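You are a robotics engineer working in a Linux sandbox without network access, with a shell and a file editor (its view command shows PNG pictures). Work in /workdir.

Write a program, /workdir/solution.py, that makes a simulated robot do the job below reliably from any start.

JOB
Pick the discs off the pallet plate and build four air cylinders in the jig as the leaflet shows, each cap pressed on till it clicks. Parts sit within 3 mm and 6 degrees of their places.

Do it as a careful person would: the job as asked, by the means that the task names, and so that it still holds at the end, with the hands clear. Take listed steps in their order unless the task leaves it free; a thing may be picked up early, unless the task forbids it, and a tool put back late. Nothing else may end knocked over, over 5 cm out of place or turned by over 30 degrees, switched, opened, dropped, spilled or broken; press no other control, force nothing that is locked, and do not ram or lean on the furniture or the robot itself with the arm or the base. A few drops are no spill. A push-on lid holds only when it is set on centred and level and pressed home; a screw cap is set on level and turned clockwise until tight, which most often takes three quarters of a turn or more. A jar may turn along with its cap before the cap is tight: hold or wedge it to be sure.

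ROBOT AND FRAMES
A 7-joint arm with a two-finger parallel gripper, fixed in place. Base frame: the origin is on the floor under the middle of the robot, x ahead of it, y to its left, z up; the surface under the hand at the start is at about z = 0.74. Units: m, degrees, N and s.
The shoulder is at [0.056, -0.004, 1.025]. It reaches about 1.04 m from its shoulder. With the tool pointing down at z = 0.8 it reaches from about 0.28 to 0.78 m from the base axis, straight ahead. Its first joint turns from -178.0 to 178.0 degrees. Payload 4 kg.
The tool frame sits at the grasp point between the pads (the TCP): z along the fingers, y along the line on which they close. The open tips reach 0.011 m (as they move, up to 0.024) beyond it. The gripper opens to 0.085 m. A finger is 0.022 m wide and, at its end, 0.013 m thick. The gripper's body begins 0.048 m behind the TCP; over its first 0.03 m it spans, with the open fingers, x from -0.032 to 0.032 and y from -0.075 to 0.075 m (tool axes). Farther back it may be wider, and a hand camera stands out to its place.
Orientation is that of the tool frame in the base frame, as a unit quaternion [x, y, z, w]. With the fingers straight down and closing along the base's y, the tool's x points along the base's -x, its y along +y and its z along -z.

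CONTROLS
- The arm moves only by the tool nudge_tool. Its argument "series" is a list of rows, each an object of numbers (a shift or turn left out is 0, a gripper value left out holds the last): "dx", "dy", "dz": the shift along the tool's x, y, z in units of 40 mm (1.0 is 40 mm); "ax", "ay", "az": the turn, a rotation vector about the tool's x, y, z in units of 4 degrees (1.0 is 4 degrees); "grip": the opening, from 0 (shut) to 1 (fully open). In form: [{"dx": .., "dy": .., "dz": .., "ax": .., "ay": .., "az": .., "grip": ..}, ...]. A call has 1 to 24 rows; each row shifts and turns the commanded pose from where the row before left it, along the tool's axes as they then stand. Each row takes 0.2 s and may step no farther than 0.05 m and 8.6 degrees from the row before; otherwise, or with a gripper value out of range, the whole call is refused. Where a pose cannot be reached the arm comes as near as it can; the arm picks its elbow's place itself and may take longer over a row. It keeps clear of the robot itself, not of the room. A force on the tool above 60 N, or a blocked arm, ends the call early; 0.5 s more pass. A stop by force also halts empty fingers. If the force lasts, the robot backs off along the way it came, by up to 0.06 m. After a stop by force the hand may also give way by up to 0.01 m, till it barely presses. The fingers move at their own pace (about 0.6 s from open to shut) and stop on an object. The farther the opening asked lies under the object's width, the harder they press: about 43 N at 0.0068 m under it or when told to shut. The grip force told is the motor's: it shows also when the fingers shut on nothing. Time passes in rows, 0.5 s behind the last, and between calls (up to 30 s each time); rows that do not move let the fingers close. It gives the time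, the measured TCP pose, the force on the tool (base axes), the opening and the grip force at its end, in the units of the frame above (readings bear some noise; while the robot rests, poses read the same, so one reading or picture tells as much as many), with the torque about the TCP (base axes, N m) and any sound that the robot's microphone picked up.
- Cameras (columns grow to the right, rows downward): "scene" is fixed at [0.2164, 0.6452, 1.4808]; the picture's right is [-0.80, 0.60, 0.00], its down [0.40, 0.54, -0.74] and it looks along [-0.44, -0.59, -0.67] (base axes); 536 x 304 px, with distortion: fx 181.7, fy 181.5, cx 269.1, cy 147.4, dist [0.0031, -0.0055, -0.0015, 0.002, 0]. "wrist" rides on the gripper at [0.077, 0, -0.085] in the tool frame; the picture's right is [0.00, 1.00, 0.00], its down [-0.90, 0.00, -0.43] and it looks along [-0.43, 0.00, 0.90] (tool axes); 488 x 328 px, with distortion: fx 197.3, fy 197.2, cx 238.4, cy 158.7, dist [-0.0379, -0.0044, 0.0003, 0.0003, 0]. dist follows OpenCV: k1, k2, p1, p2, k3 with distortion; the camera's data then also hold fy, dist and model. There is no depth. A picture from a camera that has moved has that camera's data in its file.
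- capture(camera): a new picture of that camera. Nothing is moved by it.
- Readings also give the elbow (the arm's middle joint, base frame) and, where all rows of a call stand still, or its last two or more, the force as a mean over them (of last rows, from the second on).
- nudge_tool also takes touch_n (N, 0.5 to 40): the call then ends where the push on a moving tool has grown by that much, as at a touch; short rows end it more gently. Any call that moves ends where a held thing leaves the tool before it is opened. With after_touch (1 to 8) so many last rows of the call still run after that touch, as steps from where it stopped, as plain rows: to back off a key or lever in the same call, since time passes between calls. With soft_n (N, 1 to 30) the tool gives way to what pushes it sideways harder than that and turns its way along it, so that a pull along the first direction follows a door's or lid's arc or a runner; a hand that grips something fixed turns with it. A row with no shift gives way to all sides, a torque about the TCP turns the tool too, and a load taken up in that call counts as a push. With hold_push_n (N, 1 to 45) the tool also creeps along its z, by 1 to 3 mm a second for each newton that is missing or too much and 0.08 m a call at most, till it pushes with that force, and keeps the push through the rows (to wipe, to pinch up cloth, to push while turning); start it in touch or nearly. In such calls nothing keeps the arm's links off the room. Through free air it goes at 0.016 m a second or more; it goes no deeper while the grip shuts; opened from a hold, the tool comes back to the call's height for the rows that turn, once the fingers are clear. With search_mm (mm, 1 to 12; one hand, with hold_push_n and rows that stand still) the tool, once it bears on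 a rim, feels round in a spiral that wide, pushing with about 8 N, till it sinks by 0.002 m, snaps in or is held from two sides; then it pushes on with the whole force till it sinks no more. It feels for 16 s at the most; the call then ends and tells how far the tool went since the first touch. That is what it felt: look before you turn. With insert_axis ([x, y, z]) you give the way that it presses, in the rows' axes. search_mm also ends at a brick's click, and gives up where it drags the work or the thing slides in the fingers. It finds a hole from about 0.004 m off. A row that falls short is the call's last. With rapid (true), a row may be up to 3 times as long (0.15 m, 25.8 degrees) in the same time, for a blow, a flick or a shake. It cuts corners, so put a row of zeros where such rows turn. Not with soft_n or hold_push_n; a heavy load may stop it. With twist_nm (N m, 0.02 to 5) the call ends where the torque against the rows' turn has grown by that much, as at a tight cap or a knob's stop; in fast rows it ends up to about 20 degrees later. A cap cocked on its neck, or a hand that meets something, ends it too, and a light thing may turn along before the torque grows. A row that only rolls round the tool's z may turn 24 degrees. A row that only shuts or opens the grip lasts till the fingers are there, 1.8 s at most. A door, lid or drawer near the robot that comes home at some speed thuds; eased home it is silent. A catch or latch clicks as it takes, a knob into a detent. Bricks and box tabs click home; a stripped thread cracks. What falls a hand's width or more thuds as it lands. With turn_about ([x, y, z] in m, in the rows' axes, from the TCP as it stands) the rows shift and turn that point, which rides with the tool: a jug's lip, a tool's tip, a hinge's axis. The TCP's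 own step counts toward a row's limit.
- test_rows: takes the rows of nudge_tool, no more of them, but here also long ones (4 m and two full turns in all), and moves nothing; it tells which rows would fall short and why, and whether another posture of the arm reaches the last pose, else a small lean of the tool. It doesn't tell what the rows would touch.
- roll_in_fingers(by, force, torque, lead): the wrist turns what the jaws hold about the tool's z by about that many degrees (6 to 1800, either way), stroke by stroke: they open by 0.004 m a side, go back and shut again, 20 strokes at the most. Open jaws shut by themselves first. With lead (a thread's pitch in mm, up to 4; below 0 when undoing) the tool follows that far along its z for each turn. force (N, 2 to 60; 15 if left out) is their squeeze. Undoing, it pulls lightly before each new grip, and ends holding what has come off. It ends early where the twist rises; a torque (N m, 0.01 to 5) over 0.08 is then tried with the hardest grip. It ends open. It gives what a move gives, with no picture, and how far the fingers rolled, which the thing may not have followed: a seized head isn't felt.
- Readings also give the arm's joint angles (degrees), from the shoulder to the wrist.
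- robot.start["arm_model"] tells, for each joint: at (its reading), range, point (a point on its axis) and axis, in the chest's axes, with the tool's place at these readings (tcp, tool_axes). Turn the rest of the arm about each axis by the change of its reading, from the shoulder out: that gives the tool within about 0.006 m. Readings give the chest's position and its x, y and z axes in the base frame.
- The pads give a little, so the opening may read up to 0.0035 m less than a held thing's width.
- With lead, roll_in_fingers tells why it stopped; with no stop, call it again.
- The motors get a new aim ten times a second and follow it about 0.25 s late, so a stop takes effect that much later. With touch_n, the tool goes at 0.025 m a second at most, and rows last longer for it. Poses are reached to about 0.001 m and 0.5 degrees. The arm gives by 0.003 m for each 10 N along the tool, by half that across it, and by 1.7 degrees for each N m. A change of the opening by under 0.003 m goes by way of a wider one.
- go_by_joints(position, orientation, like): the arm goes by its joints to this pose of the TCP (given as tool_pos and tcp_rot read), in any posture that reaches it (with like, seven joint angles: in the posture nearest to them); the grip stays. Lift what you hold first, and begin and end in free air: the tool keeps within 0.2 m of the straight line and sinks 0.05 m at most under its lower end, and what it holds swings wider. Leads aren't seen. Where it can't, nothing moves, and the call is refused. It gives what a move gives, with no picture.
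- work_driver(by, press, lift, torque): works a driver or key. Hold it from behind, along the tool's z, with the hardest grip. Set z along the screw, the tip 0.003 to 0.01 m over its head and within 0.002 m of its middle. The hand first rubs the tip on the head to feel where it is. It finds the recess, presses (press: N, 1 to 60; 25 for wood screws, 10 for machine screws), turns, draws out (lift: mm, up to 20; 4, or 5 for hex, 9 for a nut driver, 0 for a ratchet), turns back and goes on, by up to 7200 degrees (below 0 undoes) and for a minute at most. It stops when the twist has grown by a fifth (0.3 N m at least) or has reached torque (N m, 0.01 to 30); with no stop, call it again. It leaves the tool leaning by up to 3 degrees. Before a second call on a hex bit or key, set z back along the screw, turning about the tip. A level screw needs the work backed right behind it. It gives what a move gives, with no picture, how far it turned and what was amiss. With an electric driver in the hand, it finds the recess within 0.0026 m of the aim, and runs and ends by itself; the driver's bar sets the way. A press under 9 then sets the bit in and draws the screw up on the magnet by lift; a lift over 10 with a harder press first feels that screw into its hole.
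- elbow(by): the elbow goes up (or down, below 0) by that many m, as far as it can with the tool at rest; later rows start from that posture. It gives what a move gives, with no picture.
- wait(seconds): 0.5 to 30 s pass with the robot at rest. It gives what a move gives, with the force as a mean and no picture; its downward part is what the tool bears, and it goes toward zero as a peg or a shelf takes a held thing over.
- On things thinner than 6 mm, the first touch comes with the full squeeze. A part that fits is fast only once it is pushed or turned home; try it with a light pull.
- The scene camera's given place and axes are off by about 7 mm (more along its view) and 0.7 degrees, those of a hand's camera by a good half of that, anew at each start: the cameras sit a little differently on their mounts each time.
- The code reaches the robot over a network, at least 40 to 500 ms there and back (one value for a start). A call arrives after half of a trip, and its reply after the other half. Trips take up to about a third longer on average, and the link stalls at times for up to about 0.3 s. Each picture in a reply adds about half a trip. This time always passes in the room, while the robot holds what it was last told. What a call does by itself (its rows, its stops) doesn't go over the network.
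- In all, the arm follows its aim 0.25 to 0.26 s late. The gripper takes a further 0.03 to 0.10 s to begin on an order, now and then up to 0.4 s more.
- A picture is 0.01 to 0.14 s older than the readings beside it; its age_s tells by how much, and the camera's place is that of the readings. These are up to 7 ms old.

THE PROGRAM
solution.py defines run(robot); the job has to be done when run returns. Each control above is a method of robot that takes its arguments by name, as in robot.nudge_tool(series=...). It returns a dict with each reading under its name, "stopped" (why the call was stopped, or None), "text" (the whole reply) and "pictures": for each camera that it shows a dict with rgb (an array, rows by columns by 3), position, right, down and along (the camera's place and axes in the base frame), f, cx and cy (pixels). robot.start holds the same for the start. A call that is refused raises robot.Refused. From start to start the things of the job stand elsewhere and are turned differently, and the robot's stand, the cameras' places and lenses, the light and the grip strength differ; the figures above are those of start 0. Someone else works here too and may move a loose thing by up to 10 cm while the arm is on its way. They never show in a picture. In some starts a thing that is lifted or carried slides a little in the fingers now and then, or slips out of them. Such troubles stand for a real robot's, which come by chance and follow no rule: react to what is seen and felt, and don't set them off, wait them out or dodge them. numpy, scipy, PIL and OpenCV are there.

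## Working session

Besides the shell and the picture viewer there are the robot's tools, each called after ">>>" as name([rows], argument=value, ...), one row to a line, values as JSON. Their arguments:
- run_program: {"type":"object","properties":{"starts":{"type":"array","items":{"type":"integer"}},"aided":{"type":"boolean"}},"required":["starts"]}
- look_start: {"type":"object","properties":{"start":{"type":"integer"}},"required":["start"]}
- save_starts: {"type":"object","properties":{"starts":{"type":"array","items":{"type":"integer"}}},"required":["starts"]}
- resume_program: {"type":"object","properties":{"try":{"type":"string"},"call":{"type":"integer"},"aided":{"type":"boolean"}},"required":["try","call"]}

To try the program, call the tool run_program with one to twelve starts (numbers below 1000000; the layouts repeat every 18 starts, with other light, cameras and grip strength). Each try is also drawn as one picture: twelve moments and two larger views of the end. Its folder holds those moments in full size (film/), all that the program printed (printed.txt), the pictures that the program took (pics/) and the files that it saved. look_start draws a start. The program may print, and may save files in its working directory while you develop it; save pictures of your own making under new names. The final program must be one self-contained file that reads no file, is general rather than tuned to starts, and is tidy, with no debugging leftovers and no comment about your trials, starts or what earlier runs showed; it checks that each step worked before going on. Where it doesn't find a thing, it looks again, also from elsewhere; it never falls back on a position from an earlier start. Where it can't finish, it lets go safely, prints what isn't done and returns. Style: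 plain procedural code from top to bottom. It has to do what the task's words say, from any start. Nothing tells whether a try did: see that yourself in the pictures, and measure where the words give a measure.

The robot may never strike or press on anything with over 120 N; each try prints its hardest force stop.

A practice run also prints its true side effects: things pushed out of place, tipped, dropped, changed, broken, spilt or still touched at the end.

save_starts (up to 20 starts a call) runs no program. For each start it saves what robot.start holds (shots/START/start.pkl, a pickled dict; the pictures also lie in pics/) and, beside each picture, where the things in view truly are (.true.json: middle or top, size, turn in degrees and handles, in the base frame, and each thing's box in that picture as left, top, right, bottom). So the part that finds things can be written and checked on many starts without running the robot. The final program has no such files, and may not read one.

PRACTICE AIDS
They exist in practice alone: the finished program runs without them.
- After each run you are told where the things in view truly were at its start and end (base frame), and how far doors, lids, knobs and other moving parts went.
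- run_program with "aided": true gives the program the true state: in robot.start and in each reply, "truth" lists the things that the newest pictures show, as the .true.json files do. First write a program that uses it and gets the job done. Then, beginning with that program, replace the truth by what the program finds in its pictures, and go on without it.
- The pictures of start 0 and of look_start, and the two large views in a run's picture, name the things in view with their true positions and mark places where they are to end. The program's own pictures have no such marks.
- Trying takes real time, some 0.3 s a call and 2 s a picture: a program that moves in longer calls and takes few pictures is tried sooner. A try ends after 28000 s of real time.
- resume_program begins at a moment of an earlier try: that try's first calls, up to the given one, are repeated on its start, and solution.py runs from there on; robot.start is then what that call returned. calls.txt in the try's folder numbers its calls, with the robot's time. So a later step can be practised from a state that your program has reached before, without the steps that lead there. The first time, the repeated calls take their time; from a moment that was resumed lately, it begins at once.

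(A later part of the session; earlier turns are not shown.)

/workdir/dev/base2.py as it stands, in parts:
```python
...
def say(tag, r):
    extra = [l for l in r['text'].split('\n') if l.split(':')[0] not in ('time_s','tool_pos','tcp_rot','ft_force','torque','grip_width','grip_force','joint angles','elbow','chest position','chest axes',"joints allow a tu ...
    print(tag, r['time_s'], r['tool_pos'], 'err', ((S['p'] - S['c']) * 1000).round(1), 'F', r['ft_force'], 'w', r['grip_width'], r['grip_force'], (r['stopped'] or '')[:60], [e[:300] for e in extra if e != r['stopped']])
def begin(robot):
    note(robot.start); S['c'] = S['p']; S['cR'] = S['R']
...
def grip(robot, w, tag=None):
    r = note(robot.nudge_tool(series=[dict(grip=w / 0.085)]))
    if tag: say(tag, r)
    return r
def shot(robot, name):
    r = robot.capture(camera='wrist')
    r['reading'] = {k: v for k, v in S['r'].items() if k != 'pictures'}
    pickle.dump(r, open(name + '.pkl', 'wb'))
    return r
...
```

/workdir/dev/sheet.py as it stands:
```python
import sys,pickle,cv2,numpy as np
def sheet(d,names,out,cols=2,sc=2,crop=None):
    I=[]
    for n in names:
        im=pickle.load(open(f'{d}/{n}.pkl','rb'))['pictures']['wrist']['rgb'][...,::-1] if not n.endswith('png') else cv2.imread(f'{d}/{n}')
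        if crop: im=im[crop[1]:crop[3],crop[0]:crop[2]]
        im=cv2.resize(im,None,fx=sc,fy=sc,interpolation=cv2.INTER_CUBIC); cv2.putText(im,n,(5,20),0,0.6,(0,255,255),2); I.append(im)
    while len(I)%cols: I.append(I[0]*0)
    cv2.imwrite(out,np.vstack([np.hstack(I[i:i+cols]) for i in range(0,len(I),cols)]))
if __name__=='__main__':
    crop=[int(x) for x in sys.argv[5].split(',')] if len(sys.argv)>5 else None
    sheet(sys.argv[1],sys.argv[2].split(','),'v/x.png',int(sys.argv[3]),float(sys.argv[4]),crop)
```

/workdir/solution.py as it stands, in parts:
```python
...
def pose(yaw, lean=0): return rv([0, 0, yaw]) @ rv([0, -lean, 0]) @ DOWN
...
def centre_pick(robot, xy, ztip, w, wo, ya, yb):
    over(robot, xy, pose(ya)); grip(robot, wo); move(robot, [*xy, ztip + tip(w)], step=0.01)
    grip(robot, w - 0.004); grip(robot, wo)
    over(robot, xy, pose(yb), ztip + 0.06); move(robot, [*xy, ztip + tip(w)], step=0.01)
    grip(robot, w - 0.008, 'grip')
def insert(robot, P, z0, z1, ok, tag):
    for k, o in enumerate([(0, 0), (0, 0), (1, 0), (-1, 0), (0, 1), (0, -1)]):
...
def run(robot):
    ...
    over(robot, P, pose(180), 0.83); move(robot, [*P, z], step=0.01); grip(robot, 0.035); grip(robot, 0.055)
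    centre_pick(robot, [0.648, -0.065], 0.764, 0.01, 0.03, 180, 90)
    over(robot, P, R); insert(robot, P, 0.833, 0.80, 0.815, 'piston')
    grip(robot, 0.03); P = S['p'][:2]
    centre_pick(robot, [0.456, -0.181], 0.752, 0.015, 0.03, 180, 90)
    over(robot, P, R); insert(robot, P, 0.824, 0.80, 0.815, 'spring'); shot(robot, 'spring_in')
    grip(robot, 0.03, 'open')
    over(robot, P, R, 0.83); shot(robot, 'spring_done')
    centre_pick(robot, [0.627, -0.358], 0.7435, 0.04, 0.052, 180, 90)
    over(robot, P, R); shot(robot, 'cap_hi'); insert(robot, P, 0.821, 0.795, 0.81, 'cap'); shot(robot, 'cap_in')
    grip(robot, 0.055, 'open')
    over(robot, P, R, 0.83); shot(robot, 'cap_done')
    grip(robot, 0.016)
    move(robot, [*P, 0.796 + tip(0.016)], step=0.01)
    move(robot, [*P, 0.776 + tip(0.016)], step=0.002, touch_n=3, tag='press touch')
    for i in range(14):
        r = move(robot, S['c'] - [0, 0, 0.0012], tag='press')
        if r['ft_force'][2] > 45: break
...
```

View /workdir/v/x.png

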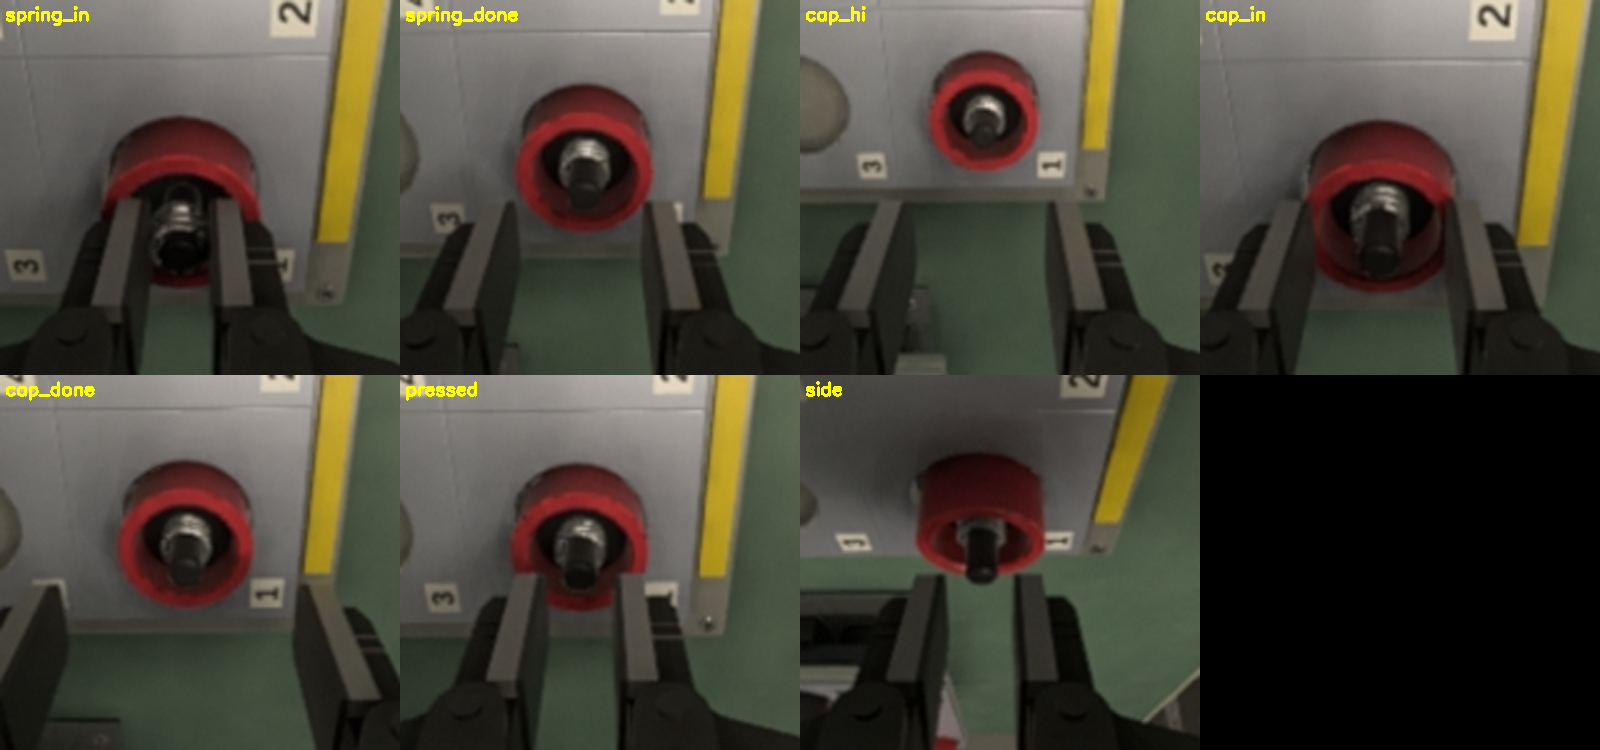

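```bash
cd /workdir; awk '$2>93 && $2<116' runs/009_start2/calls.txt | tr '\n' ';'; cat dev/base2.py > solution.py; cat >> solution.py <<'EOF'
def run(robot):
    begin(robot); say('start', robot.start); print(robot.start['joint angles'], robot.start['tcp_rot'])
    shot(robot, 'a')
    print([t for t in robot.capture(camera='wrist')['truth'] if 'cap' in t['name']] if 0 else str(robot.capture(camera='wrist')['truth'])[-700:])
    grip(robot, 0.032, 'grip')
    shot(robot, 'b')
EOF
```

```text
57 93.3 s nudge_tool;58 94.3 s nudge_tool;59 95.3 s nudge_tool;60 95.5 s capture;61 96.8 s nudge_tool;62 100.2 s nudge_tool;63 101.4 s nudge_tool;64 104.4 s nudge_tool;65 105.6 s nudge_tool;66 106.7 s nudge_tool;67 107.7 s nudge_tool;68 110.9 s nudge_tool;69 112.6 s nudge_tool;70 113.8 s nudge_tool;71 115.3 s nudge_tool;
```

>>> resume_program(try="009_start2", call=69, aided=true)

```text
start 2: the program ran to its end; ended at 112 s after 4 calls; force stops 1, the hardest at 60 N; side effects: none; picture: runs/010_start2/film.png
truly, at the start (base frame, m): cylinder disc middle [0.509, 0.383, 0.798], turned -90.0 degrees; rod piston middle [0.722, -0.25, 0.755], turned -56.0 degrees; return spring middle [0.567, -0.128, 0.753], turned 89.0 degrees; cylinder disc middle [0.571, 0.257, 0.797], turned -90.0 degrees; rod piston middle [0.545, -0.184, 0.763], turned -151.0 degrees; return spring middle [0.564, -0.309, 0.747], turned 178.0 degrees; cylinder disc middle [0.571, 0.383, 0.798], turned -90.0 degrees; rod piston middle [0.508, -0.329, 0.755], turned -94.0 degrees; return spring middle [0.595, 0.106, 0.745], turned 85.0 degrees; cylinder disc middle [0.509, 0.257, 0.798], turned -90.0 degrees; rod piston middle [0.648, -0.065, 0.755], turned -19.0 degrees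; return spring middle [0.456, -0.181, 0.753], turned 32.0 degrees; cylinder cap middle [0.569, -0.056, 0.744], turned -28.0 degrees; cylinder cap middle [0.618, 0.019, 0.744], turned -139.0 degrees; cylinder cap middle [0.627, -0.358, 0.744], turned 94.0 degrees; cylinder cap middle [0.42, -0.245, 0.744], turned -7.0 degrees
truly, at the end (base frame, m): cylinder disc middle [0.509, 0.383, 0.798], turned -90.0 degrees; rod piston middle [0.722, -0.25, 0.755], turned -56.0 degrees; rod piston middle [0.545, -0.184, 0.763], turned -151.0 degrees; cylinder disc middle [0.571, 0.383, 0.798], turned -90.0 degrees; rod piston middle [0.508, -0.329, 0.755], turned -94.0 degrees; cylinder disc middle [0.463, 0.109, 0.768], turned -72.0 degrees; return spring middle [0.444, -0.178, 0.748], turned 90.0 degrees; cylinder cap middle [0.569, -0.056, 0.744], turned -28.0 degrees; cylinder cap middle [0.618, 0.019, 0.744], turned -139.0 degrees; cylinder cap middle [0.627, -0.36, 0.744], turned 93.0 degrees; cylinder cap middle [0.42, -0.245, 0.744], turned -7.0 degrees
start 109.7 [0.6116, -0.3908, 0.7672] err [0. 0. 0.] F [0.5, 0.5, -0.3] w 0.0522 0.0  ['stops so far: 1, the hardest at 60 N']
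[-30.7, 65.1, 10.9, 48.7, -8.7, 65.6, -52.9] [-0.697, 0.717, -0.013, -0.015]
rn spring', 'centre': [0.444, -0.178, 0.748], 'size': [0.015, 0.015, 0.011], 'yaw': 90.0, 'tilt': 90, 'foot_top_z': [0.737, 0.758]}, {'name': 'cylinder cap', 'centre': [0.569, -0.056, 0.744], 'size': [0.04, 0.04, 0.008], 'yaw': -28.0, 'tilt': 0, 'foot_top_z': [0.74, 0.748]}, {'name': 'cylinder cap', 'centre': [0.618, 0.019, 0.744], 'size': [0.04, 0.04, 0.008], 'yaw': -139.0, 'tilt': 0, 'foot_top_z': [0.74, 0.748]}, {'name': 'cylinder cap', 'centre': [0.627, -0.36, 0.744], 'size': [0.04, 0.04, 0.008], 'yaw': 93.0, 'tilt': 0, 'foot_top_z': [0.74, 0.748]}, {'name': 'cylinder cap', 'centre': [0.42, -0.245, 0.744], 'size': [0.04, 0.04, 0.008], 'yaw': -7.0, 'tilt': 0, 'foot_top_z': [0.74, 0.748]}]
grip 111.6 [0.6117, -0.3908, 0.7677] err [0.1 0.  0.5] F [-0.6, 0.0, 0.5] w 0.0326 0.2  ['stops so far: 1, the hardest at 60 N']
```

```bash
cd /workdir; d=$(ls -d runs/* | tail -1); python3 dev/sheet.py $d a,b 2 3 130,100,350,280
```

```text
(no output)
```

View /workdir/v/x.png

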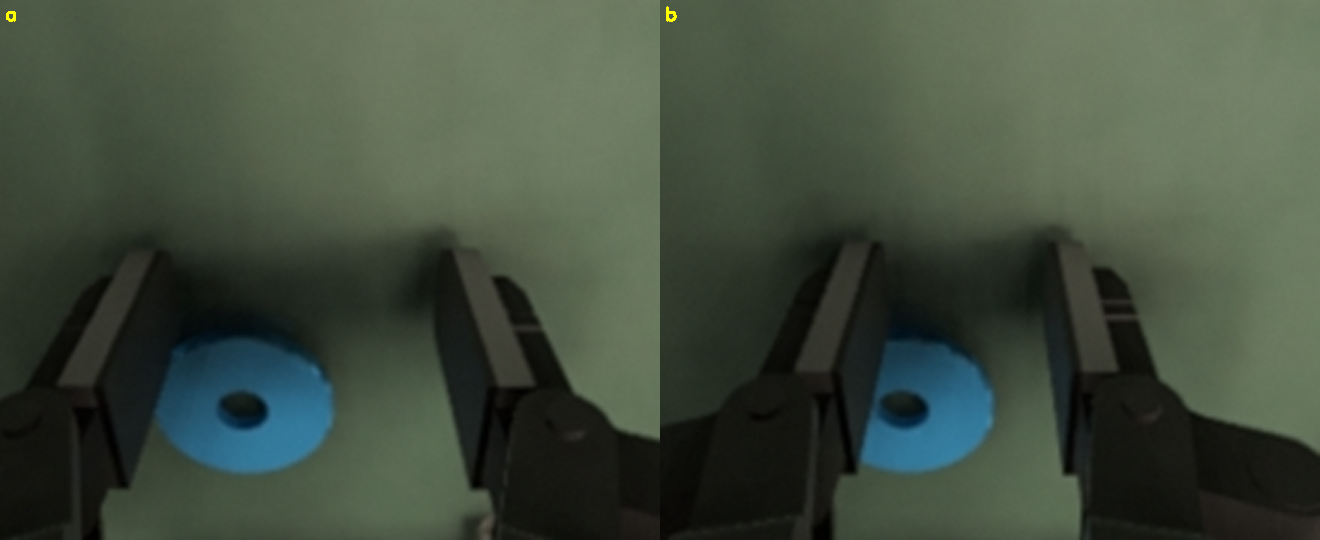

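```bash
cd /workdir; cp runs/009_start2/solution.py solution.py; python3 - <<'EOF'
s=open('solution.py').read()
s=s.replace("    grip(robot, w - 0.004); grip(robot, wo)\n","    grip(robot, w - 0.004, 'first')\n    if w > 0.03: shot(robot, 'c1')\n    grip(robot, wo)\n")
s=s.replace("    grip(robot, w - 0.008, 'grip')\n","    if w > 0.03: shot(robot, 'c2')\n    grip(robot, w - 0.008, 'grip')\n    if w > 0.03: shot(robot, 'c3')\n")
s=s.replace("[0.627, -0.358], 0.7435","[0.627, -0.358], 0.7425").replace("'cap'); shot","'cap'); shot").replace("0.795, 0.81, 'cap'","0.795, 0.813, 'cap'")
open('solution.py','w').write(s)
EOF
```

```text
(no output)
```

>>> run_program(starts=[2], aided=true)

```text
start 2: the program ran to its end; ended at 146 s after 97 calls; force stops 0; side effects: none; picture: runs/011_start2/film.png
truly, at the start (base frame, m): cylinder disc middle [0.509, 0.383, 0.798], turned -90.0 degrees; rod piston middle [0.722, -0.25, 0.755], turned -56.0 degrees; return spring middle [0.567, -0.128, 0.753], turned 89.0 degrees; cylinder disc middle [0.571, 0.257, 0.797], turned -90.0 degrees; rod piston middle [0.545, -0.184, 0.763], turned -151.0 degrees; return spring middle [0.564, -0.309, 0.747], turned 178.0 degrees; cylinder disc middle [0.571, 0.383, 0.798], turned -90.0 degrees; rod piston middle [0.508, -0.329, 0.755], turned -94.0 degrees; return spring middle [0.595, 0.106, 0.745], turned 85.0 degrees; cylinder disc middle [0.509, 0.257, 0.798], turned -90.0 degrees; rod piston middle [0.648, -0.065, 0.755], turned -19.0 degrees; return spring middle [0.456, -0.181, 0.753], turned 32.0 degrees; cylinder cap middle [0.569, -0.056, 0.744], turned -28.0 degrees; cylinder cap middle [0.618, 0.019, 0.744], turned -139.0 degrees; cylinder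 cap middle [0.627, -0.358, 0.744], turned 94.0 degrees; cylinder cap middle [0.42, -0.245, 0.744], turned -7.0 degrees
truly, at the end (base frame, m): cylinder disc middle [0.509, 0.383, 0.798], turned -90.0 degrees; rod piston middle [0.722, -0.25, 0.755], turned -56.0 degrees; return spring middle [0.567, -0.128, 0.753], turned 89.0 degrees; cylinder disc middle [0.571, 0.257, 0.797], turned -90.0 degrees; rod piston middle [0.545, -0.184, 0.763], turned -151.0 degrees; cylinder disc middle [0.571, 0.383, 0.798], turned -90.0 degrees; rod piston middle [0.508, -0.329, 0.755], turned -94.0 degrees; return spring middle [0.595, 0.106, 0.745], turned 85.0 degrees; cylinder disc middle [0.462, 0.108, 0.768], turned -96.0 degrees; rod piston middle [0.462, 0.108, 0.776], turned -16.0 degrees; cylinder cap middle [0.569, -0.056, 0.744], turned -28.0 degrees; cylinder cap middle [0.618, 0.019, 0.744], turned -139.0 degrees; cylinder cap middle [0.462, 0.108, 0.781], turned 95.0 degrees; cylinder cap middle [0.42, -0.245, 0.744], turned -7.0 degrees; pallet plate middle [0.54, 0.32, 0.767], turned 0.0 degrees; leaflet middle [0.804, 0.03, 0.873], turned -90.0 degrees
4563, -0.1805, 0.7766] err [0.3 0.5 0.3] F [0.5, -0.1, 0.0] w 0.0155 18.7  []
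grip 73.0 [0.4554, -0.1798, 0.7768] err [-0.6  1.2  0.5] F [-0.3, 0.0, -0.7] w 0.0152 26.8  []
spring 81.4 [0.461, 0.1065, 0.8051] err [-1.  -0.9  0. ] F [-0.7, -0.2, 0.3] w 0.0152 26.6 stopped in row 11: the force on the tool changed by as much  []
open 83.0 [0.4616, 0.1076, 0.8051] err [-0.4  0.2  0. ] F [0.1, 0.0, 0.2] w 0.0299 0.2  []
first 95.6 [0.6256, -0.3579, 0.7653] err [-1.4  0.1  0.2] F [0.1, -0.1, 0.2] w 0.04 13.5  []
grip 104.9 [0.6274, -0.3588, 0.7656] err [ 0.4 -0.8  0.5] F [0.2, 0.0, -0.4] w 0.0401 35.3  []
cap 116.0 [0.4617, 0.1063, 0.8099] err [-0.3 -1.1  0. ] F [-0.9, 1.3, 1.0] w 0.0401 35.0 stopped in row 8: the force on the tool changed by as much a []
open 117.5 [0.4618, 0.1064, 0.8101] err [-0.2 -1.   0.2] F [0.6, -0.1, -0.3] w 0.0554 0.1  []
press touch 124.7 [0.4627, 0.1063, 0.8101] err [ 0.7 -1.1  0. ] F [0.1, -0.5, -0.3] w 0.0162 0.1 stopped in row 8: the force on the tool changed by as much a ['heard: snap']
press 125.6 [0.4614, 0.1066, 0.8094] err [-0.6 -0.8  0.5] F [0.0, -0.9, 0.3] w 0.0162 0.1  []
press 126.6 [0.4617, 0.1073, 0.8092] err [-0.3 -0.1  1.5] F [0.6, -0.5, 3.1] w 0.0162 0.0  []
press 127.5 [0.4618, 0.1074, 0.8092] err [-0.2  0.   2.7] F [-1.7, -1.0, 3.9] w 0.0162 0.1  []
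press 128.5 [0.462, 0.1075, 0.8092] err [0.  0.1 3.9] F [-1.5, -0.9, 7.5] w 0.0162 0.1  []
press 129.5 [0.4621, 0.1075, 0.8091] err [0.1 0.1 5. ] F [-1.6, 0.8, 7.8] w 0.0162 0.1  []
press 130.5 [0.4622, 0.1074, 0.8092] err [0.2 0.  6.3] F [-3.3, -2.1, 14.1] w 0.0162 0.4  []
press 131.5 [0.462, 0.1073, 0.8092] err [ 0.  -0.1  7.5] F [-2.8, -0.5, 14.8] w 0.0162 0.2  []
press 132.4 [0.4622, 0.1072, 0.8092] err [ 0.2 -0.2  8.7] F [-3.7, 0.7, 17.1] w 0.0167 0.7  []
press 133.4 [0.4624, 0.1072, 0.8091] err [ 0.4 -0.2  9.8] F [-3.9, -0.1, 19.5] w 0.0167 1.3  []
press 134.4 [0.4625, 0.1072, 0.8091] err [ 0.5 -0.2 11. ] F [-4.8, -2.0, 21.9] w 0.0167 1.5  []
press 135.4 [0.4623, 0.1072, 0.8091] err [ 0.3 -0.2 12.2] F [-5.9, -1.5, 25.6] w 0.0153 7.6  []
press 136.4 [0.4624, 0.1071, 0.8091] err [ 0.4 -0.3 13.4] F [-7.2, -0.7, 28.7] w 0.0153 7.6  []
press 137.3 [0.4623, 0.1071, 0.809] err [ 0.3 -0.3 14.5] F [-6.5, -2.5, 29.5] w 0.0153 8.1  []
press 138.3 [0.4623, 0.1071, 0.809] err [ 0.3 -0.3 15.7] F [-5.7, -2.0, 32.6] w 0.0153 7.7  []
!! 139.5 [0.4617, 0.1069, 0.8253] err [-0.3 -0.5  0. ] F [0.7, 1.4, 0.5] w 0.0159 0.0 stopped in row 1: the held thing left the tool; the commande []
```

```bash
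cd /workdir; d=$(ls -d runs/* | tail -1); head -12 $d/printed.txt | cut -c1-130; python3 dev/sheet.py $d c1,c2,c3,cap_hi,cap_in,cap_done,pressed,side 4 2.5 160,100,320,250
```

```text
joints 3.5 [0.4496, -0.0002, 1.0] err [-0.4 -0.2  0. ] F [0.4, 0.6, -0.3] w 0.085 0.1  []
[2.5, 13.7, 3.5, 99.6, -1.0, 66.6, -88.5]
disc 18.5 [0.4627, 0.1073, 0.7891] err [ 0.2 -0.2  0. ] F [-0.2, -0.3, 0.2] w 0.0394 29.6 stopped in row 8: the force on the tool 
first 37.6 [0.6481, -0.0648, 0.788] err [ 0.1  0.2 -0.3] F [-0.4, -0.2, -0.2] w 0.0096 17.5  []
grip 45.9 [0.6484, -0.0657, 0.7874] err [ 0.4 -0.7 -0.9] F [-0.1, -0.4, 0.8] w 0.0101 24.0  []
piston 54.6 [0.462, 0.1075, 0.8082] err [-0.5  0.   0. ] F [-0.4, 0.6, 1.0] w 0.0099 24.5 stopped in row 15: the force on the tool
first 65.0 [0.4563, -0.1805, 0.7766] err [0.3 0.5 0.3] F [0.5, -0.1, 0.0] w 0.0155 18.7  []
grip 73.0 [0.4554, -0.1798, 0.7768] err [-0.6  1.2  0.5] F [-0.3, 0.0, -0.7] w 0.0152 26.8  []
spring 81.4 [0.461, 0.1065, 0.8051] err [-1.  -0.9  0. ] F [-0.7, -0.2, 0.3] w 0.0152 26.6 stopped in row 11: the force on the too
open 83.0 [0.4616, 0.1076, 0.8051] err [-0.4  0.2  0. ] F [0.1, 0.0, 0.2] w 0.0299 0.2  []
first 95.6 [0.6256, -0.3579, 0.7653] err [-1.4  0.1  0.2] F [0.1, -0.1, 0.2] w 0.04 13.5  []
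grip 104.9 [0.6274, -0.3588, 0.7656] err [ 0.4 -0.8  0.5] F [0.2, 0.0, -0.4] w 0.0401 35.3  []
```

View /workdir/v/x.png

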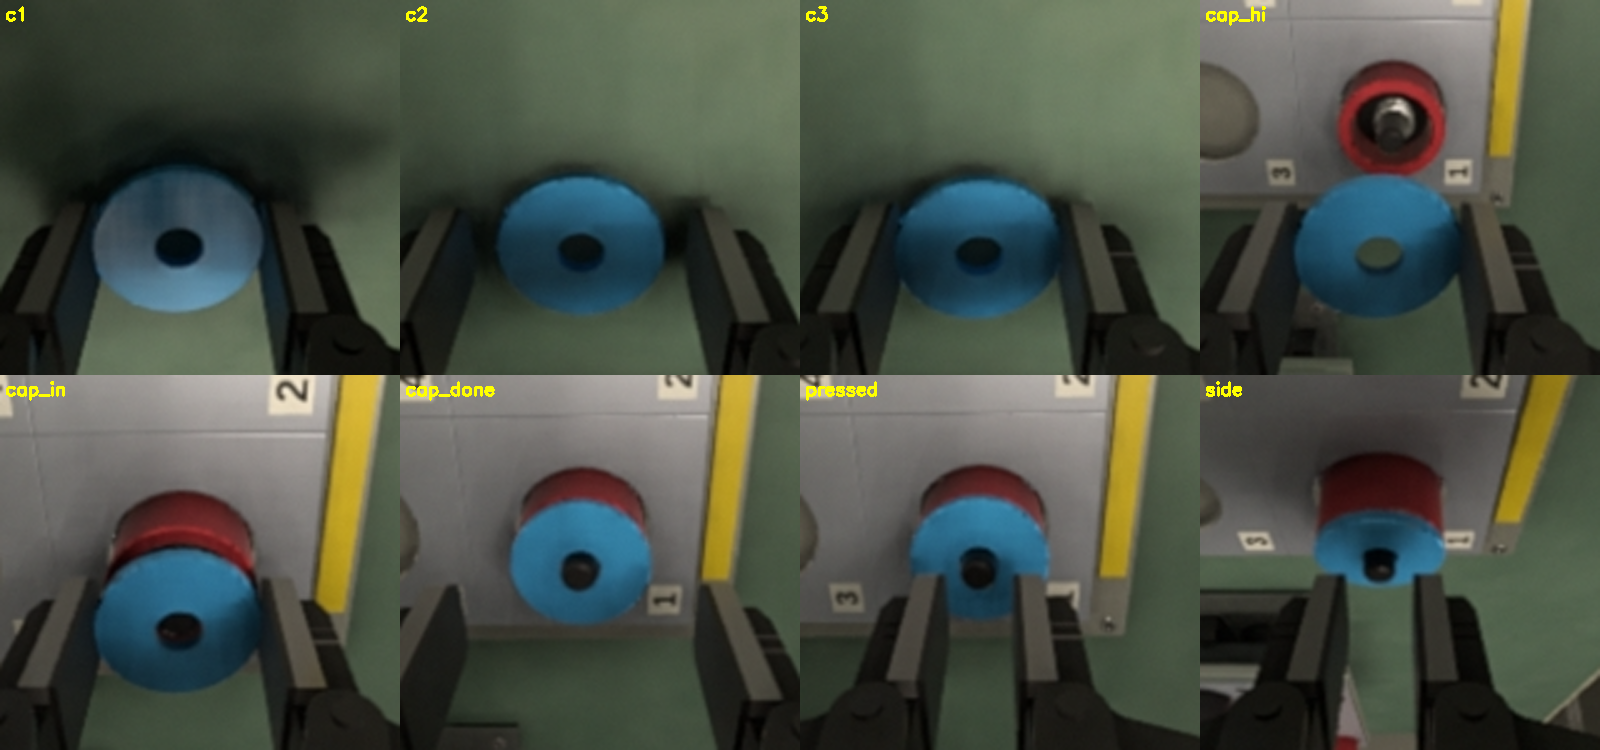

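```bash
cd /workdir
cat > dev/p1.py <<'EOF'
"""Build four air cylinders in the jig: discs, then pistons, then springs, then caps."""
import cv2
import numpy as np
from scipy.optimize import least_squares
from scipy.spatial.transform import Rotation

TABLE = 0.74
UP = np.array([0.0, 0.0, 1.0])
SHOULDER = np.array([0.06, 0.0, 1.025])
UPPER_ARM, FOREARM, HAND = 0.421, 0.314, 0.31
FULL_OPENING = 0.085
HOME = np.array([0.48, 0.0, 1.05])
HOME_JOINTS = [0, 15, 0, 85, 0, 80, -90]

arm = {}
world = {}
rng = np.random.default_rng(0)


class Trouble(Exception):
    """A step went otherwise than planned."""


# ---------------------------------------------------------------- geometry

def unit(v):
    return v / np.maximum(np.linalg.norm(v, axis=-1, keepdims=True), 1e-12)


def dot(a, b):
    return np.einsum('...i,...i->...', a, b)


def wrap(degrees):
    return (degrees + 180) % 360 - 180


def angle_between(a, b):
    return np.degrees(np.arccos(np.clip(dot(a, b), -1, 1)))


def grid(*values):
    """All combinations of the values, one per row."""
    return np.stack(np.meshgrid(*values, indexing='ij'), -1).reshape(-1, len(values)).astype(float)


def placed(points, poses):
    """Points of a fixture in the base frame, for poses (x, y, yaw)."""
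    x, y, yaw = np.asarray(poses, float).T[..., None]
    u, v, z = np.asarray(points, float).T
    c, s = np.cos(np.radians(yaw)), np.sin(np.radians(yaw))
    return np.stack([x + c * u - s * v, y + s * u + c * v, z + 0 * x], -1)


def tool_rotation(yaw, lean=0.0):
    """Fingers down and closing level, the camera toward yaw; a positive lean lifts the camera."""
    yaw, lean = np.radians(np.broadcast_arrays(yaw, lean))
    x = np.stack([np.cos(yaw) * np.cos(lean), np.sin(yaw) * np.cos(lean), np.sin(lean)], -1)
    y = np.stack([np.sin(yaw), -np.cos(yaw), 0 * yaw], -1)
    return np.stack([x, y, np.cross(x, y)], -1)


def tip_depth(opening):
    """How far the fingertips reach beyond the TCP."""
    return np.sqrt(0.057 ** 2 - (opening / 2 - 0.006) ** 2) - 0.0327


def strain(pos, rot):
    """How awkward a pose is for the arm: 0 when easy, 1 and more when out of its range."""
    along = rot[..., 2]
    wrist = pos - HAND * along - SHOULDER
    span = np.linalg.norm(wrist, axis=-1)
    outward = unit(wrist * [1, 1, 0])
    corner = (span ** 2 + FOREARM ** 2 - UPPER_ARM ** 2) / (2 * span * FOREARM)
    slope = np.arcsin(wrist[..., 2] / span) - np.arccos(np.clip(corner, -1, 1))
    forearm = outward * np.cos(slope)[..., None] + UP * np.sin(slope)[..., None]
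    hinge = unit(np.cross(forearm, along))
    bend = angle_between(forearm, along)
    twist = angle_between(hinge, np.cross(UP, outward))
    roll = angle_between(hinge, -rot[..., 1])
    roll = np.where(twist > 120, 180 - roll, roll)
    return np.max([0 * span, (span - 0.64) / 0.065, (0.30 - span) / 0.045, (bend - 95) / 15,
                   (roll - 115) / 45, (25 - bend) / 35, (np.minimum(twist, 180 - twist) - 60) / 60], 0)


def path(pos0, rot0, pos1, rot1, step=0.04):
    """Poses along a straight line; the tool turns the way round that the last joint allows."""
    flip = Rotation.from_rotvec([np.pi, 0, 0])
    ends = []
    for pos, rot in ((pos0, rot0), (pos1, rot1)):
        swing = unit(np.cross(-UP, rot[:, 2])) * angle_between(-UP, rot[:, 2])
        side = Rotation.from_rotvec(-swing, degrees=True).apply(rot[:, 0])
        bearing = np.degrees(np.arctan2(pos[1], pos[0] - SHOULDER[0]))
        yaw = bearing + wrap(np.degrees(np.arctan2(side[1], side[0])) - bearing)
        ends.append(np.r_[pos, swing, yaw])
    change = ends[1] - ends[0]
    turn = np.linalg.norm(change[3:6]) + abs(change[6])
    count = int(np.ceil(max(np.linalg.norm(change[:3]) / step, turn / 8.2, 1)))
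    poses = np.linspace(ends[0], ends[1], count + 1)
    rots = (Rotation.from_rotvec(poses[:, 3:6], degrees=True)
            * Rotation.from_rotvec(poses[:, 6:] * UP, degrees=True) * flip)
    return poses[:, :3], rots.as_matrix()


# ---------------------------------------------------------------- arm and gripper

def note(reply):
    arm['pos'] = np.array(reply['tool_pos'], float)
    arm['rot'] = Rotation.from_quat(reply['tcp_rot']).as_matrix()
    arm['opening'] = reply['grip_width']
    arm['squeeze'] = reply['grip_force']
    arm['heard'] += [line for line in reply['text'].split('\n') if line.startswith('heard')]
    return reply


def move(robot, pos, rot=None, step=0.04, touch=None):
    """Go straight to a pose; with touch (N), stop at a contact and return whether there was one."""
    start, pos = arm['aim'], np.array(pos, float)
    rot = arm['aim_rot'] if rot is None else rot
    points, rots = path(start, arm['aim_rot'], pos, rot, step)
    shifts = np.einsum('nji,nj->ni', rots[:-1], np.diff(points, axis=0)) / 0.04
    turns = Rotation.from_matrix(rots[:-1].transpose(0, 2, 1) @ rots[1:]).as_rotvec(degrees=True) / 4
    rows = [dict(zip(('dx', 'dy', 'dz', 'ax', 'ay', 'az'), row)) for row in np.c_[shifts, turns].tolist()]
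    options = {'touch_n': touch} if touch else {}
    for first in range(0, len(rows), 24):
        stopped = note(robot.nudge_tool(series=rows[first:first + 24], **options))['stopped']
        if stopped:
            break
    if stopped and touch and 'as much as was asked' in stopped:
        way = unit(pos - start)
        arm['aim'] = start + way * dot(arm['pos'] - start, way)
        return True
    if stopped or np.linalg.norm(arm['pos'] - pos) > 0.012:
        arm['aim'], arm['aim_rot'] = arm['pos'], arm['rot']
        raise Trouble(stopped or 'the arm fell short of its aim')
    arm['aim'], arm['aim_rot'] = pos, rot
    return False


def grip(robot, opening):
    note(robot.nudge_tool(series=[{'grip': float(np.clip(opening / FULL_OPENING, 0, 1))}]))


def go_home(robot):
    """Go by the joints to a high pose with the elbow up, which also fixes the commanded pose."""
    rot = tool_rotation(-90)
    note(robot.go_by_joints(position=HOME.tolist(), like=HOME_JOINTS,
                            orientation=Rotation.from_matrix(rot).as_quat().tolist()))
    arm['aim'], arm['aim_rot'] = HOME, rot


# ---------------------------------------------------------------- hand camera

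def camera_axes(picture):
    return Rotation.from_matrix(np.column_stack([picture[k] for k in ('right', 'down', 'along')])).as_matrix()


def set_up_camera(start):
    """Take the camera's nominal mount from the start's readings."""
    picture = start['pictures']['wrist']
    axes = camera_axes(picture)
    arm['mount_pos'] = axes.T @ (picture['position'] - arm['pos'])
    arm['mount_rot'] = arm['rot'].T @ axes
    arm['mount_error'] = np.zeros(6)


def capture(robot):
    note(robot.wait(seconds=0.5))
    picture = robot.capture(camera='wrist')['pictures']['wrist']
    return make_view(picture, arm['pos'], arm['opening'])
EOF
cat > dev/collect1.py <<'EOF'

import pickle
def make_view(picture, pos, opening):
    return dict(picture=picture, pos=pos, opening=opening)
def vp(target, dist, yaws):
    c = grid(yaws, [0, 15, 30, 45])
    rot = tool_rotation(c[:, 0], c[:, 1])
    pos = target - rot @ (arm['mount_rot'] @ (arm['mount_pos'] + [0, 0, dist]))
    cost = 3 * strain(pos, rot) + c[:, 1] / 30 + abs(wrap(c[:, 0] - yaws[0])) / 90
    k = cost.argmin()
    return pos[k], rot[k]
def run(robot):
    arm['heard'] = []
    note(robot.start); set_up_camera(robot.start)
    out = dict(start={k: v for k, v in robot.start.items() if k != 'truth'})
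    go_home(robot)
    out['home'] = capture(robot)
    T = robot.start['truth']; T = T['things'] if isinstance(T, dict) else T
    D = np.array([t['centre'] for t in T if t['name'] == 'cylinder disc'])
    J = np.r_[D[:, :2].min(0) - [0.009, 0.187], 0.76]; out['J'] = J
    out['cal'] = []
    for yaw, dist in [(-90, 0.27), (-130, 0.19), (-40, 0.19), (40, 0.19), (130, 0.19), (90, 0.27)]:
        move(robot, *vp(J, dist, [yaw])); out['cal'].append(capture(robot))
    out['survey'] = []
    for dx, dy in [(0, 0.28), (-0.08, 0.1), (-0.08, -0.08), (-0.08, -0.25), (-0.08, -0.42), (0.2, -0.42), (0.2, -0.3), (0.1, -0.25), (0.08, -0.08), (0.08, 0.1)]:
        try:
            move(robot, *vp(J + [dx, dy, -0.02], 0.29, [90, 60, 30, 0] if dx > 0.15 else [90, 60, 120])); out['survey'].append(capture(robot))
        except Trouble as e: print('trouble', dx, dy, e)
        print(dx, dy, arm['pos'], ((arm['pos'] - arm['aim']) * 1000).round(1), robot.wait(seconds=0.5)['joint angles'])
    pickle.dump(out, open('data.pkl', 'wb'))
EOF
cat dev/p1.py dev/collect1.py > solution.py; python3 -c "
import solution"
```

```text
(no output)
```

>>> run_program(starts=[8,12], aided=true)

```text
start 8: the program ran to its end; ended at 75 s after 61 calls; force stops 0; side effects: none; picture: runs/012_start8/film.png
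truly, at the start (base frame, m): cylinder disc middle [0.659, 0.283, 0.798], turned -90.0 degrees; rod piston middle [0.927, -0.375, 0.755], turned -129.0 degrees; return spring middle [0.765, 0.039, 0.745], turned 154.0 degrees; cylinder disc middle [0.721, 0.157, 0.797], turned -90.0 degrees; rod piston middle [0.629, -0.153, 0.755], turned 92.0 degrees; cylinder disc middle [0.721, 0.283, 0.798], turned -90.0 degrees; rod piston middle [0.734, -0.143, 0.755], turned 7.0 degrees; return spring middle [0.569, -0.192, 0.745], turned -74.0 degrees; cylinder disc middle [0.659, 0.157, 0.798], turned -90.0 degrees; rod piston middle [0.494, -0.039, 0.755], turned -151.0 degrees; return spring middle [0.865, -0.255, 0.745], turned 137.0 degrees; cylinder cap middle [0.772, -0.035, 0.744], turned 84.0 degrees; cylinder cap middle [0.729, -0.22, 0.752], turned 172.0 degrees; cylinder cap middle [0.787, 0.032, 0.747], turned 69.0 degrees; cylinder cap middle [0.612, -0.314, 0.752], turned 166.0 degrees; pallet plate middle [0.69, 0.22, 0.767], turned 0.0 degrees
truly, at the end (base frame, m): cylinder disc middle [0.659, 0.283, 0.798], turned -90.0 degrees; rod piston middle [0.927, -0.375, 0.755], turned -129.0 degrees; return spring middle [0.765, 0.039, 0.745], turned 154.0 degrees; cylinder disc middle [0.721, 0.157, 0.797], turned -90.0 degrees; rod piston middle [0.629, -0.153, 0.755], turned 92.0 degrees; cylinder disc middle [0.721, 0.283, 0.798], turned -90.0 degrees; rod piston middle [0.734, -0.143, 0.755], turned 7.0 degrees; cylinder disc middle [0.659, 0.157, 0.798], turned -90.0 degrees; rod piston middle [0.494, -0.039, 0.755], turned -151.0 degrees; cylinder cap middle [0.772, -0.035, 0.744], turned 84.0 degrees; cylinder cap middle [0.729, -0.22, 0.752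], turned 172.0 degrees; cylinder cap middle [0.787, 0.032, 0.747], turned 69.0 degrees; cylinder cap middle [0.612, -0.314, 0.752], turned 166.0 degrees; pallet plate middle [0.69, 0.22, 0.767], turned 0.0 degrees; leaflet middle [0.948, 0.054, 0.873], turned -90.0 degrees
0 0.28 [0.6493 0.2475 0.923 ] [ 0.1 -1.2 -0.4] [-2.0, 54.9, -46.2, 57.3, 24.2, 71.9, 56.8]
-0.08 0.1 [0.5706 0.1168 0.9176] [1.4 0.5 0.1] [-10.7, 42.5, -43.0, 80.3, 29.4, 68.7, 54.5]
-0.08 -0.08 [ 0.5702 -0.0634  0.9176] [1.  0.3 0.1] [-31.7, 41.7, -44.1, 82.5, 29.9, 67.9, 73.6]
-0.08 -0.25 [ 0.5695 -0.2337  0.9178] [0.3 0.  0.3] [-45.9, 47.2, -43.6, 71.4, 31.9, 73.4, 92.8]
-0.08 -0.42 [ 0.5698 -0.404   0.9183] [ 0.6 -0.3  0.8] [-51.0, 59.0, -41.7, 43.5, 34.9, 86.1, 113.6]
0.2 -0.42 [ 0.7577 -0.4493  0.8988] [ 0.5 -0.1  0.6] [-57.5, 66.3, -42.5, 50.7, 10.0, 36.0, 42.8]
0.2 -0.3 [ 0.7579 -0.3294  0.8987] [ 0.7 -0.2  0.5] [-52.6, 56.0, -37.1, 73.5, 9.1, 19.0, 32.4]
0.1 -0.25 [ 0.7254 -0.2398  0.9177] [-0.8  0.5  0.2] [-20.4, 73.9, -38.0, 2.2, 37.5, 104.2, 138.7]
0.08 -0.08 [ 0.7056 -0.1521  0.9171] [ 0.6 -0.3  0.3] [-43.7, 60.9, -48.8, 53.0, 12.8, 69.8, 73.5]
0.08 0.1 [0.706  0.0286 0.9159] [ 1.   0.4 -0.9] [-32.1, 53.4, -46.8, 70.3, 11.3, 52.8, 58.3]

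start 12: the program ran to its end; ended at 81 s after 61 calls; force stops 0; side effects: none; picture: runs/012_start12/film.png
truly, at the start (base frame, m): cylinder disc middle [0.609, 0.333, 0.798], turned -90.0 degrees; rod piston middle [0.898, -0.261, 0.755], turned 93.0 degrees; return spring middle [0.74, 0.099, 0.745], turned 64.0 degrees; cylinder disc middle [0.671, 0.207, 0.797], turned -90.0 degrees; rod piston middle [0.545, -0.323, 0.76], turned -17.0 degrees; cylinder disc middle [0.671, 0.333, 0.798], turned -90.0 degrees; rod piston middle [0.613, -0.225, 0.763], turned 145.0 degrees; cylinder disc middle [0.609, 0.207, 0.798], turned -90.0 degrees; rod piston middle [0.594, -0.111, 0.755], turned -142.0 degrees; cylinder cap middle [0.766, -0.058, 0.744], turned -117.0 degrees; cylinder cap middle [0.54, -0.173, 0.746], turned -56.0 degrees; cylinder cap middle [0.784, -0.376, 0.744], turned -146.0 degrees; cylinder cap middle [0.52, -0.251, 0.744], turned -131.0 degrees
truly, at the end (base frame, m): cylinder disc middle [0.609, 0.333, 0.798], turned -90.0 degrees; rod piston middle [0.898, -0.261, 0.755], turned 93.0 degrees; return spring middle [0.74, 0.099, 0.745], turned 64.0 degrees; cylinder disc middle [0.671, 0.207, 0.797], turned -90.0 degrees; rod piston middle [0.545, -0.323, 0.76], turned -17.0 degrees; return spring middle [0.71, -0.038, 0.745], turned -1.0 degrees; cylinder disc middle [0.671, 0.333, 0.798], turned -90.0 degrees; rod piston middle [0.613, -0.225, 0.763], turned 145.0 degrees; return spring middle [0.67, -0.166, 0.753], turned -14.0 degrees; cylinder disc middle [0.609, 0.207, 0.798], turned -90.0 degrees; rod piston middle [0.594, -0.111, 0.755], turned -142.0 degrees; return spring middle [0.728, -0.12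, 0.747], turned 179.0 degrees; cylinder cap middle [0.766, -0.058, 0.744], turned -117.0 degrees; cylinder cap middle [0.54, -0.173, 0.746], turned -56.0 degrees; cylinder cap middle [0.784, -0.376, 0.744], turned -146.0 degrees; cylinder cap middle [0.52, -0.251, 0.744], turned -131.0 degrees
0 0.28 [0.5994 0.3035 0.9243] [-1.   1.3  0.1] [0.8, 52.4, -50.0, 65.4, 27.2, 67.4, 47.1]
-0.08 0.1 [0.5185 0.1695 0.9175] [-1.9 -0.3  0.1] [-7.6, 39.8, -47.4, 87.8, 30.9, 66.3, 44.1]
-0.08 -0.08 [ 0.5225 -0.0115  0.9173] [ 2.1 -1.3 -0.1] [-31.9, 37.4, -49.3, 93.3, 30.8, 64.0, 64.4]
-0.08 -0.25 [ 0.5198 -0.1804  0.9156] [-0.6 -0.2 -1.8] [-49.7, 41.2, -49.1, 86.9, 32.7, 67.1, 84.6]
-0.08 -0.42 [ 0.5448 -0.3573  0.9183] [-0.5 -0.2  0.9] [-52.8, 51.4, -39.3, 59.8, 30.5, 78.1, 78.6]
0.2 -0.42 [ 0.7092 -0.3995  0.9019] [-0.6  0.9  1.3] [-63.1, 58.3, -43.5, 71.9, 10.8, 24.1, 39.5]
0.2 -0.3 [ 0.7552 -0.2797  0.9176] [ 0.7  0.7 -0.9] [-39.7, 51.8, -27.5, 62.6, 12.1, 41.4, 20.2]
0.1 -0.25 [ 0.6757 -0.1865  0.9187] [0.2 0.1 1.3] [-30.8, 58.1, -43.4, 46.6, 35.8, 84.9, 120.9]
0.08 -0.08 [ 0.6805 -0.0098  0.9182] [0.1 0.4 0.8] [-15.5, 53.4, -38.0, 54.7, 30.3, 79.9, 74.8]
0.08 0.1 [0.6542 0.1637 0.917 ] [-1.3  0.3 -0.4] [-1.3, 54.4, -43.7, 55.8, 34.8, 80.8, 85.9]
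```

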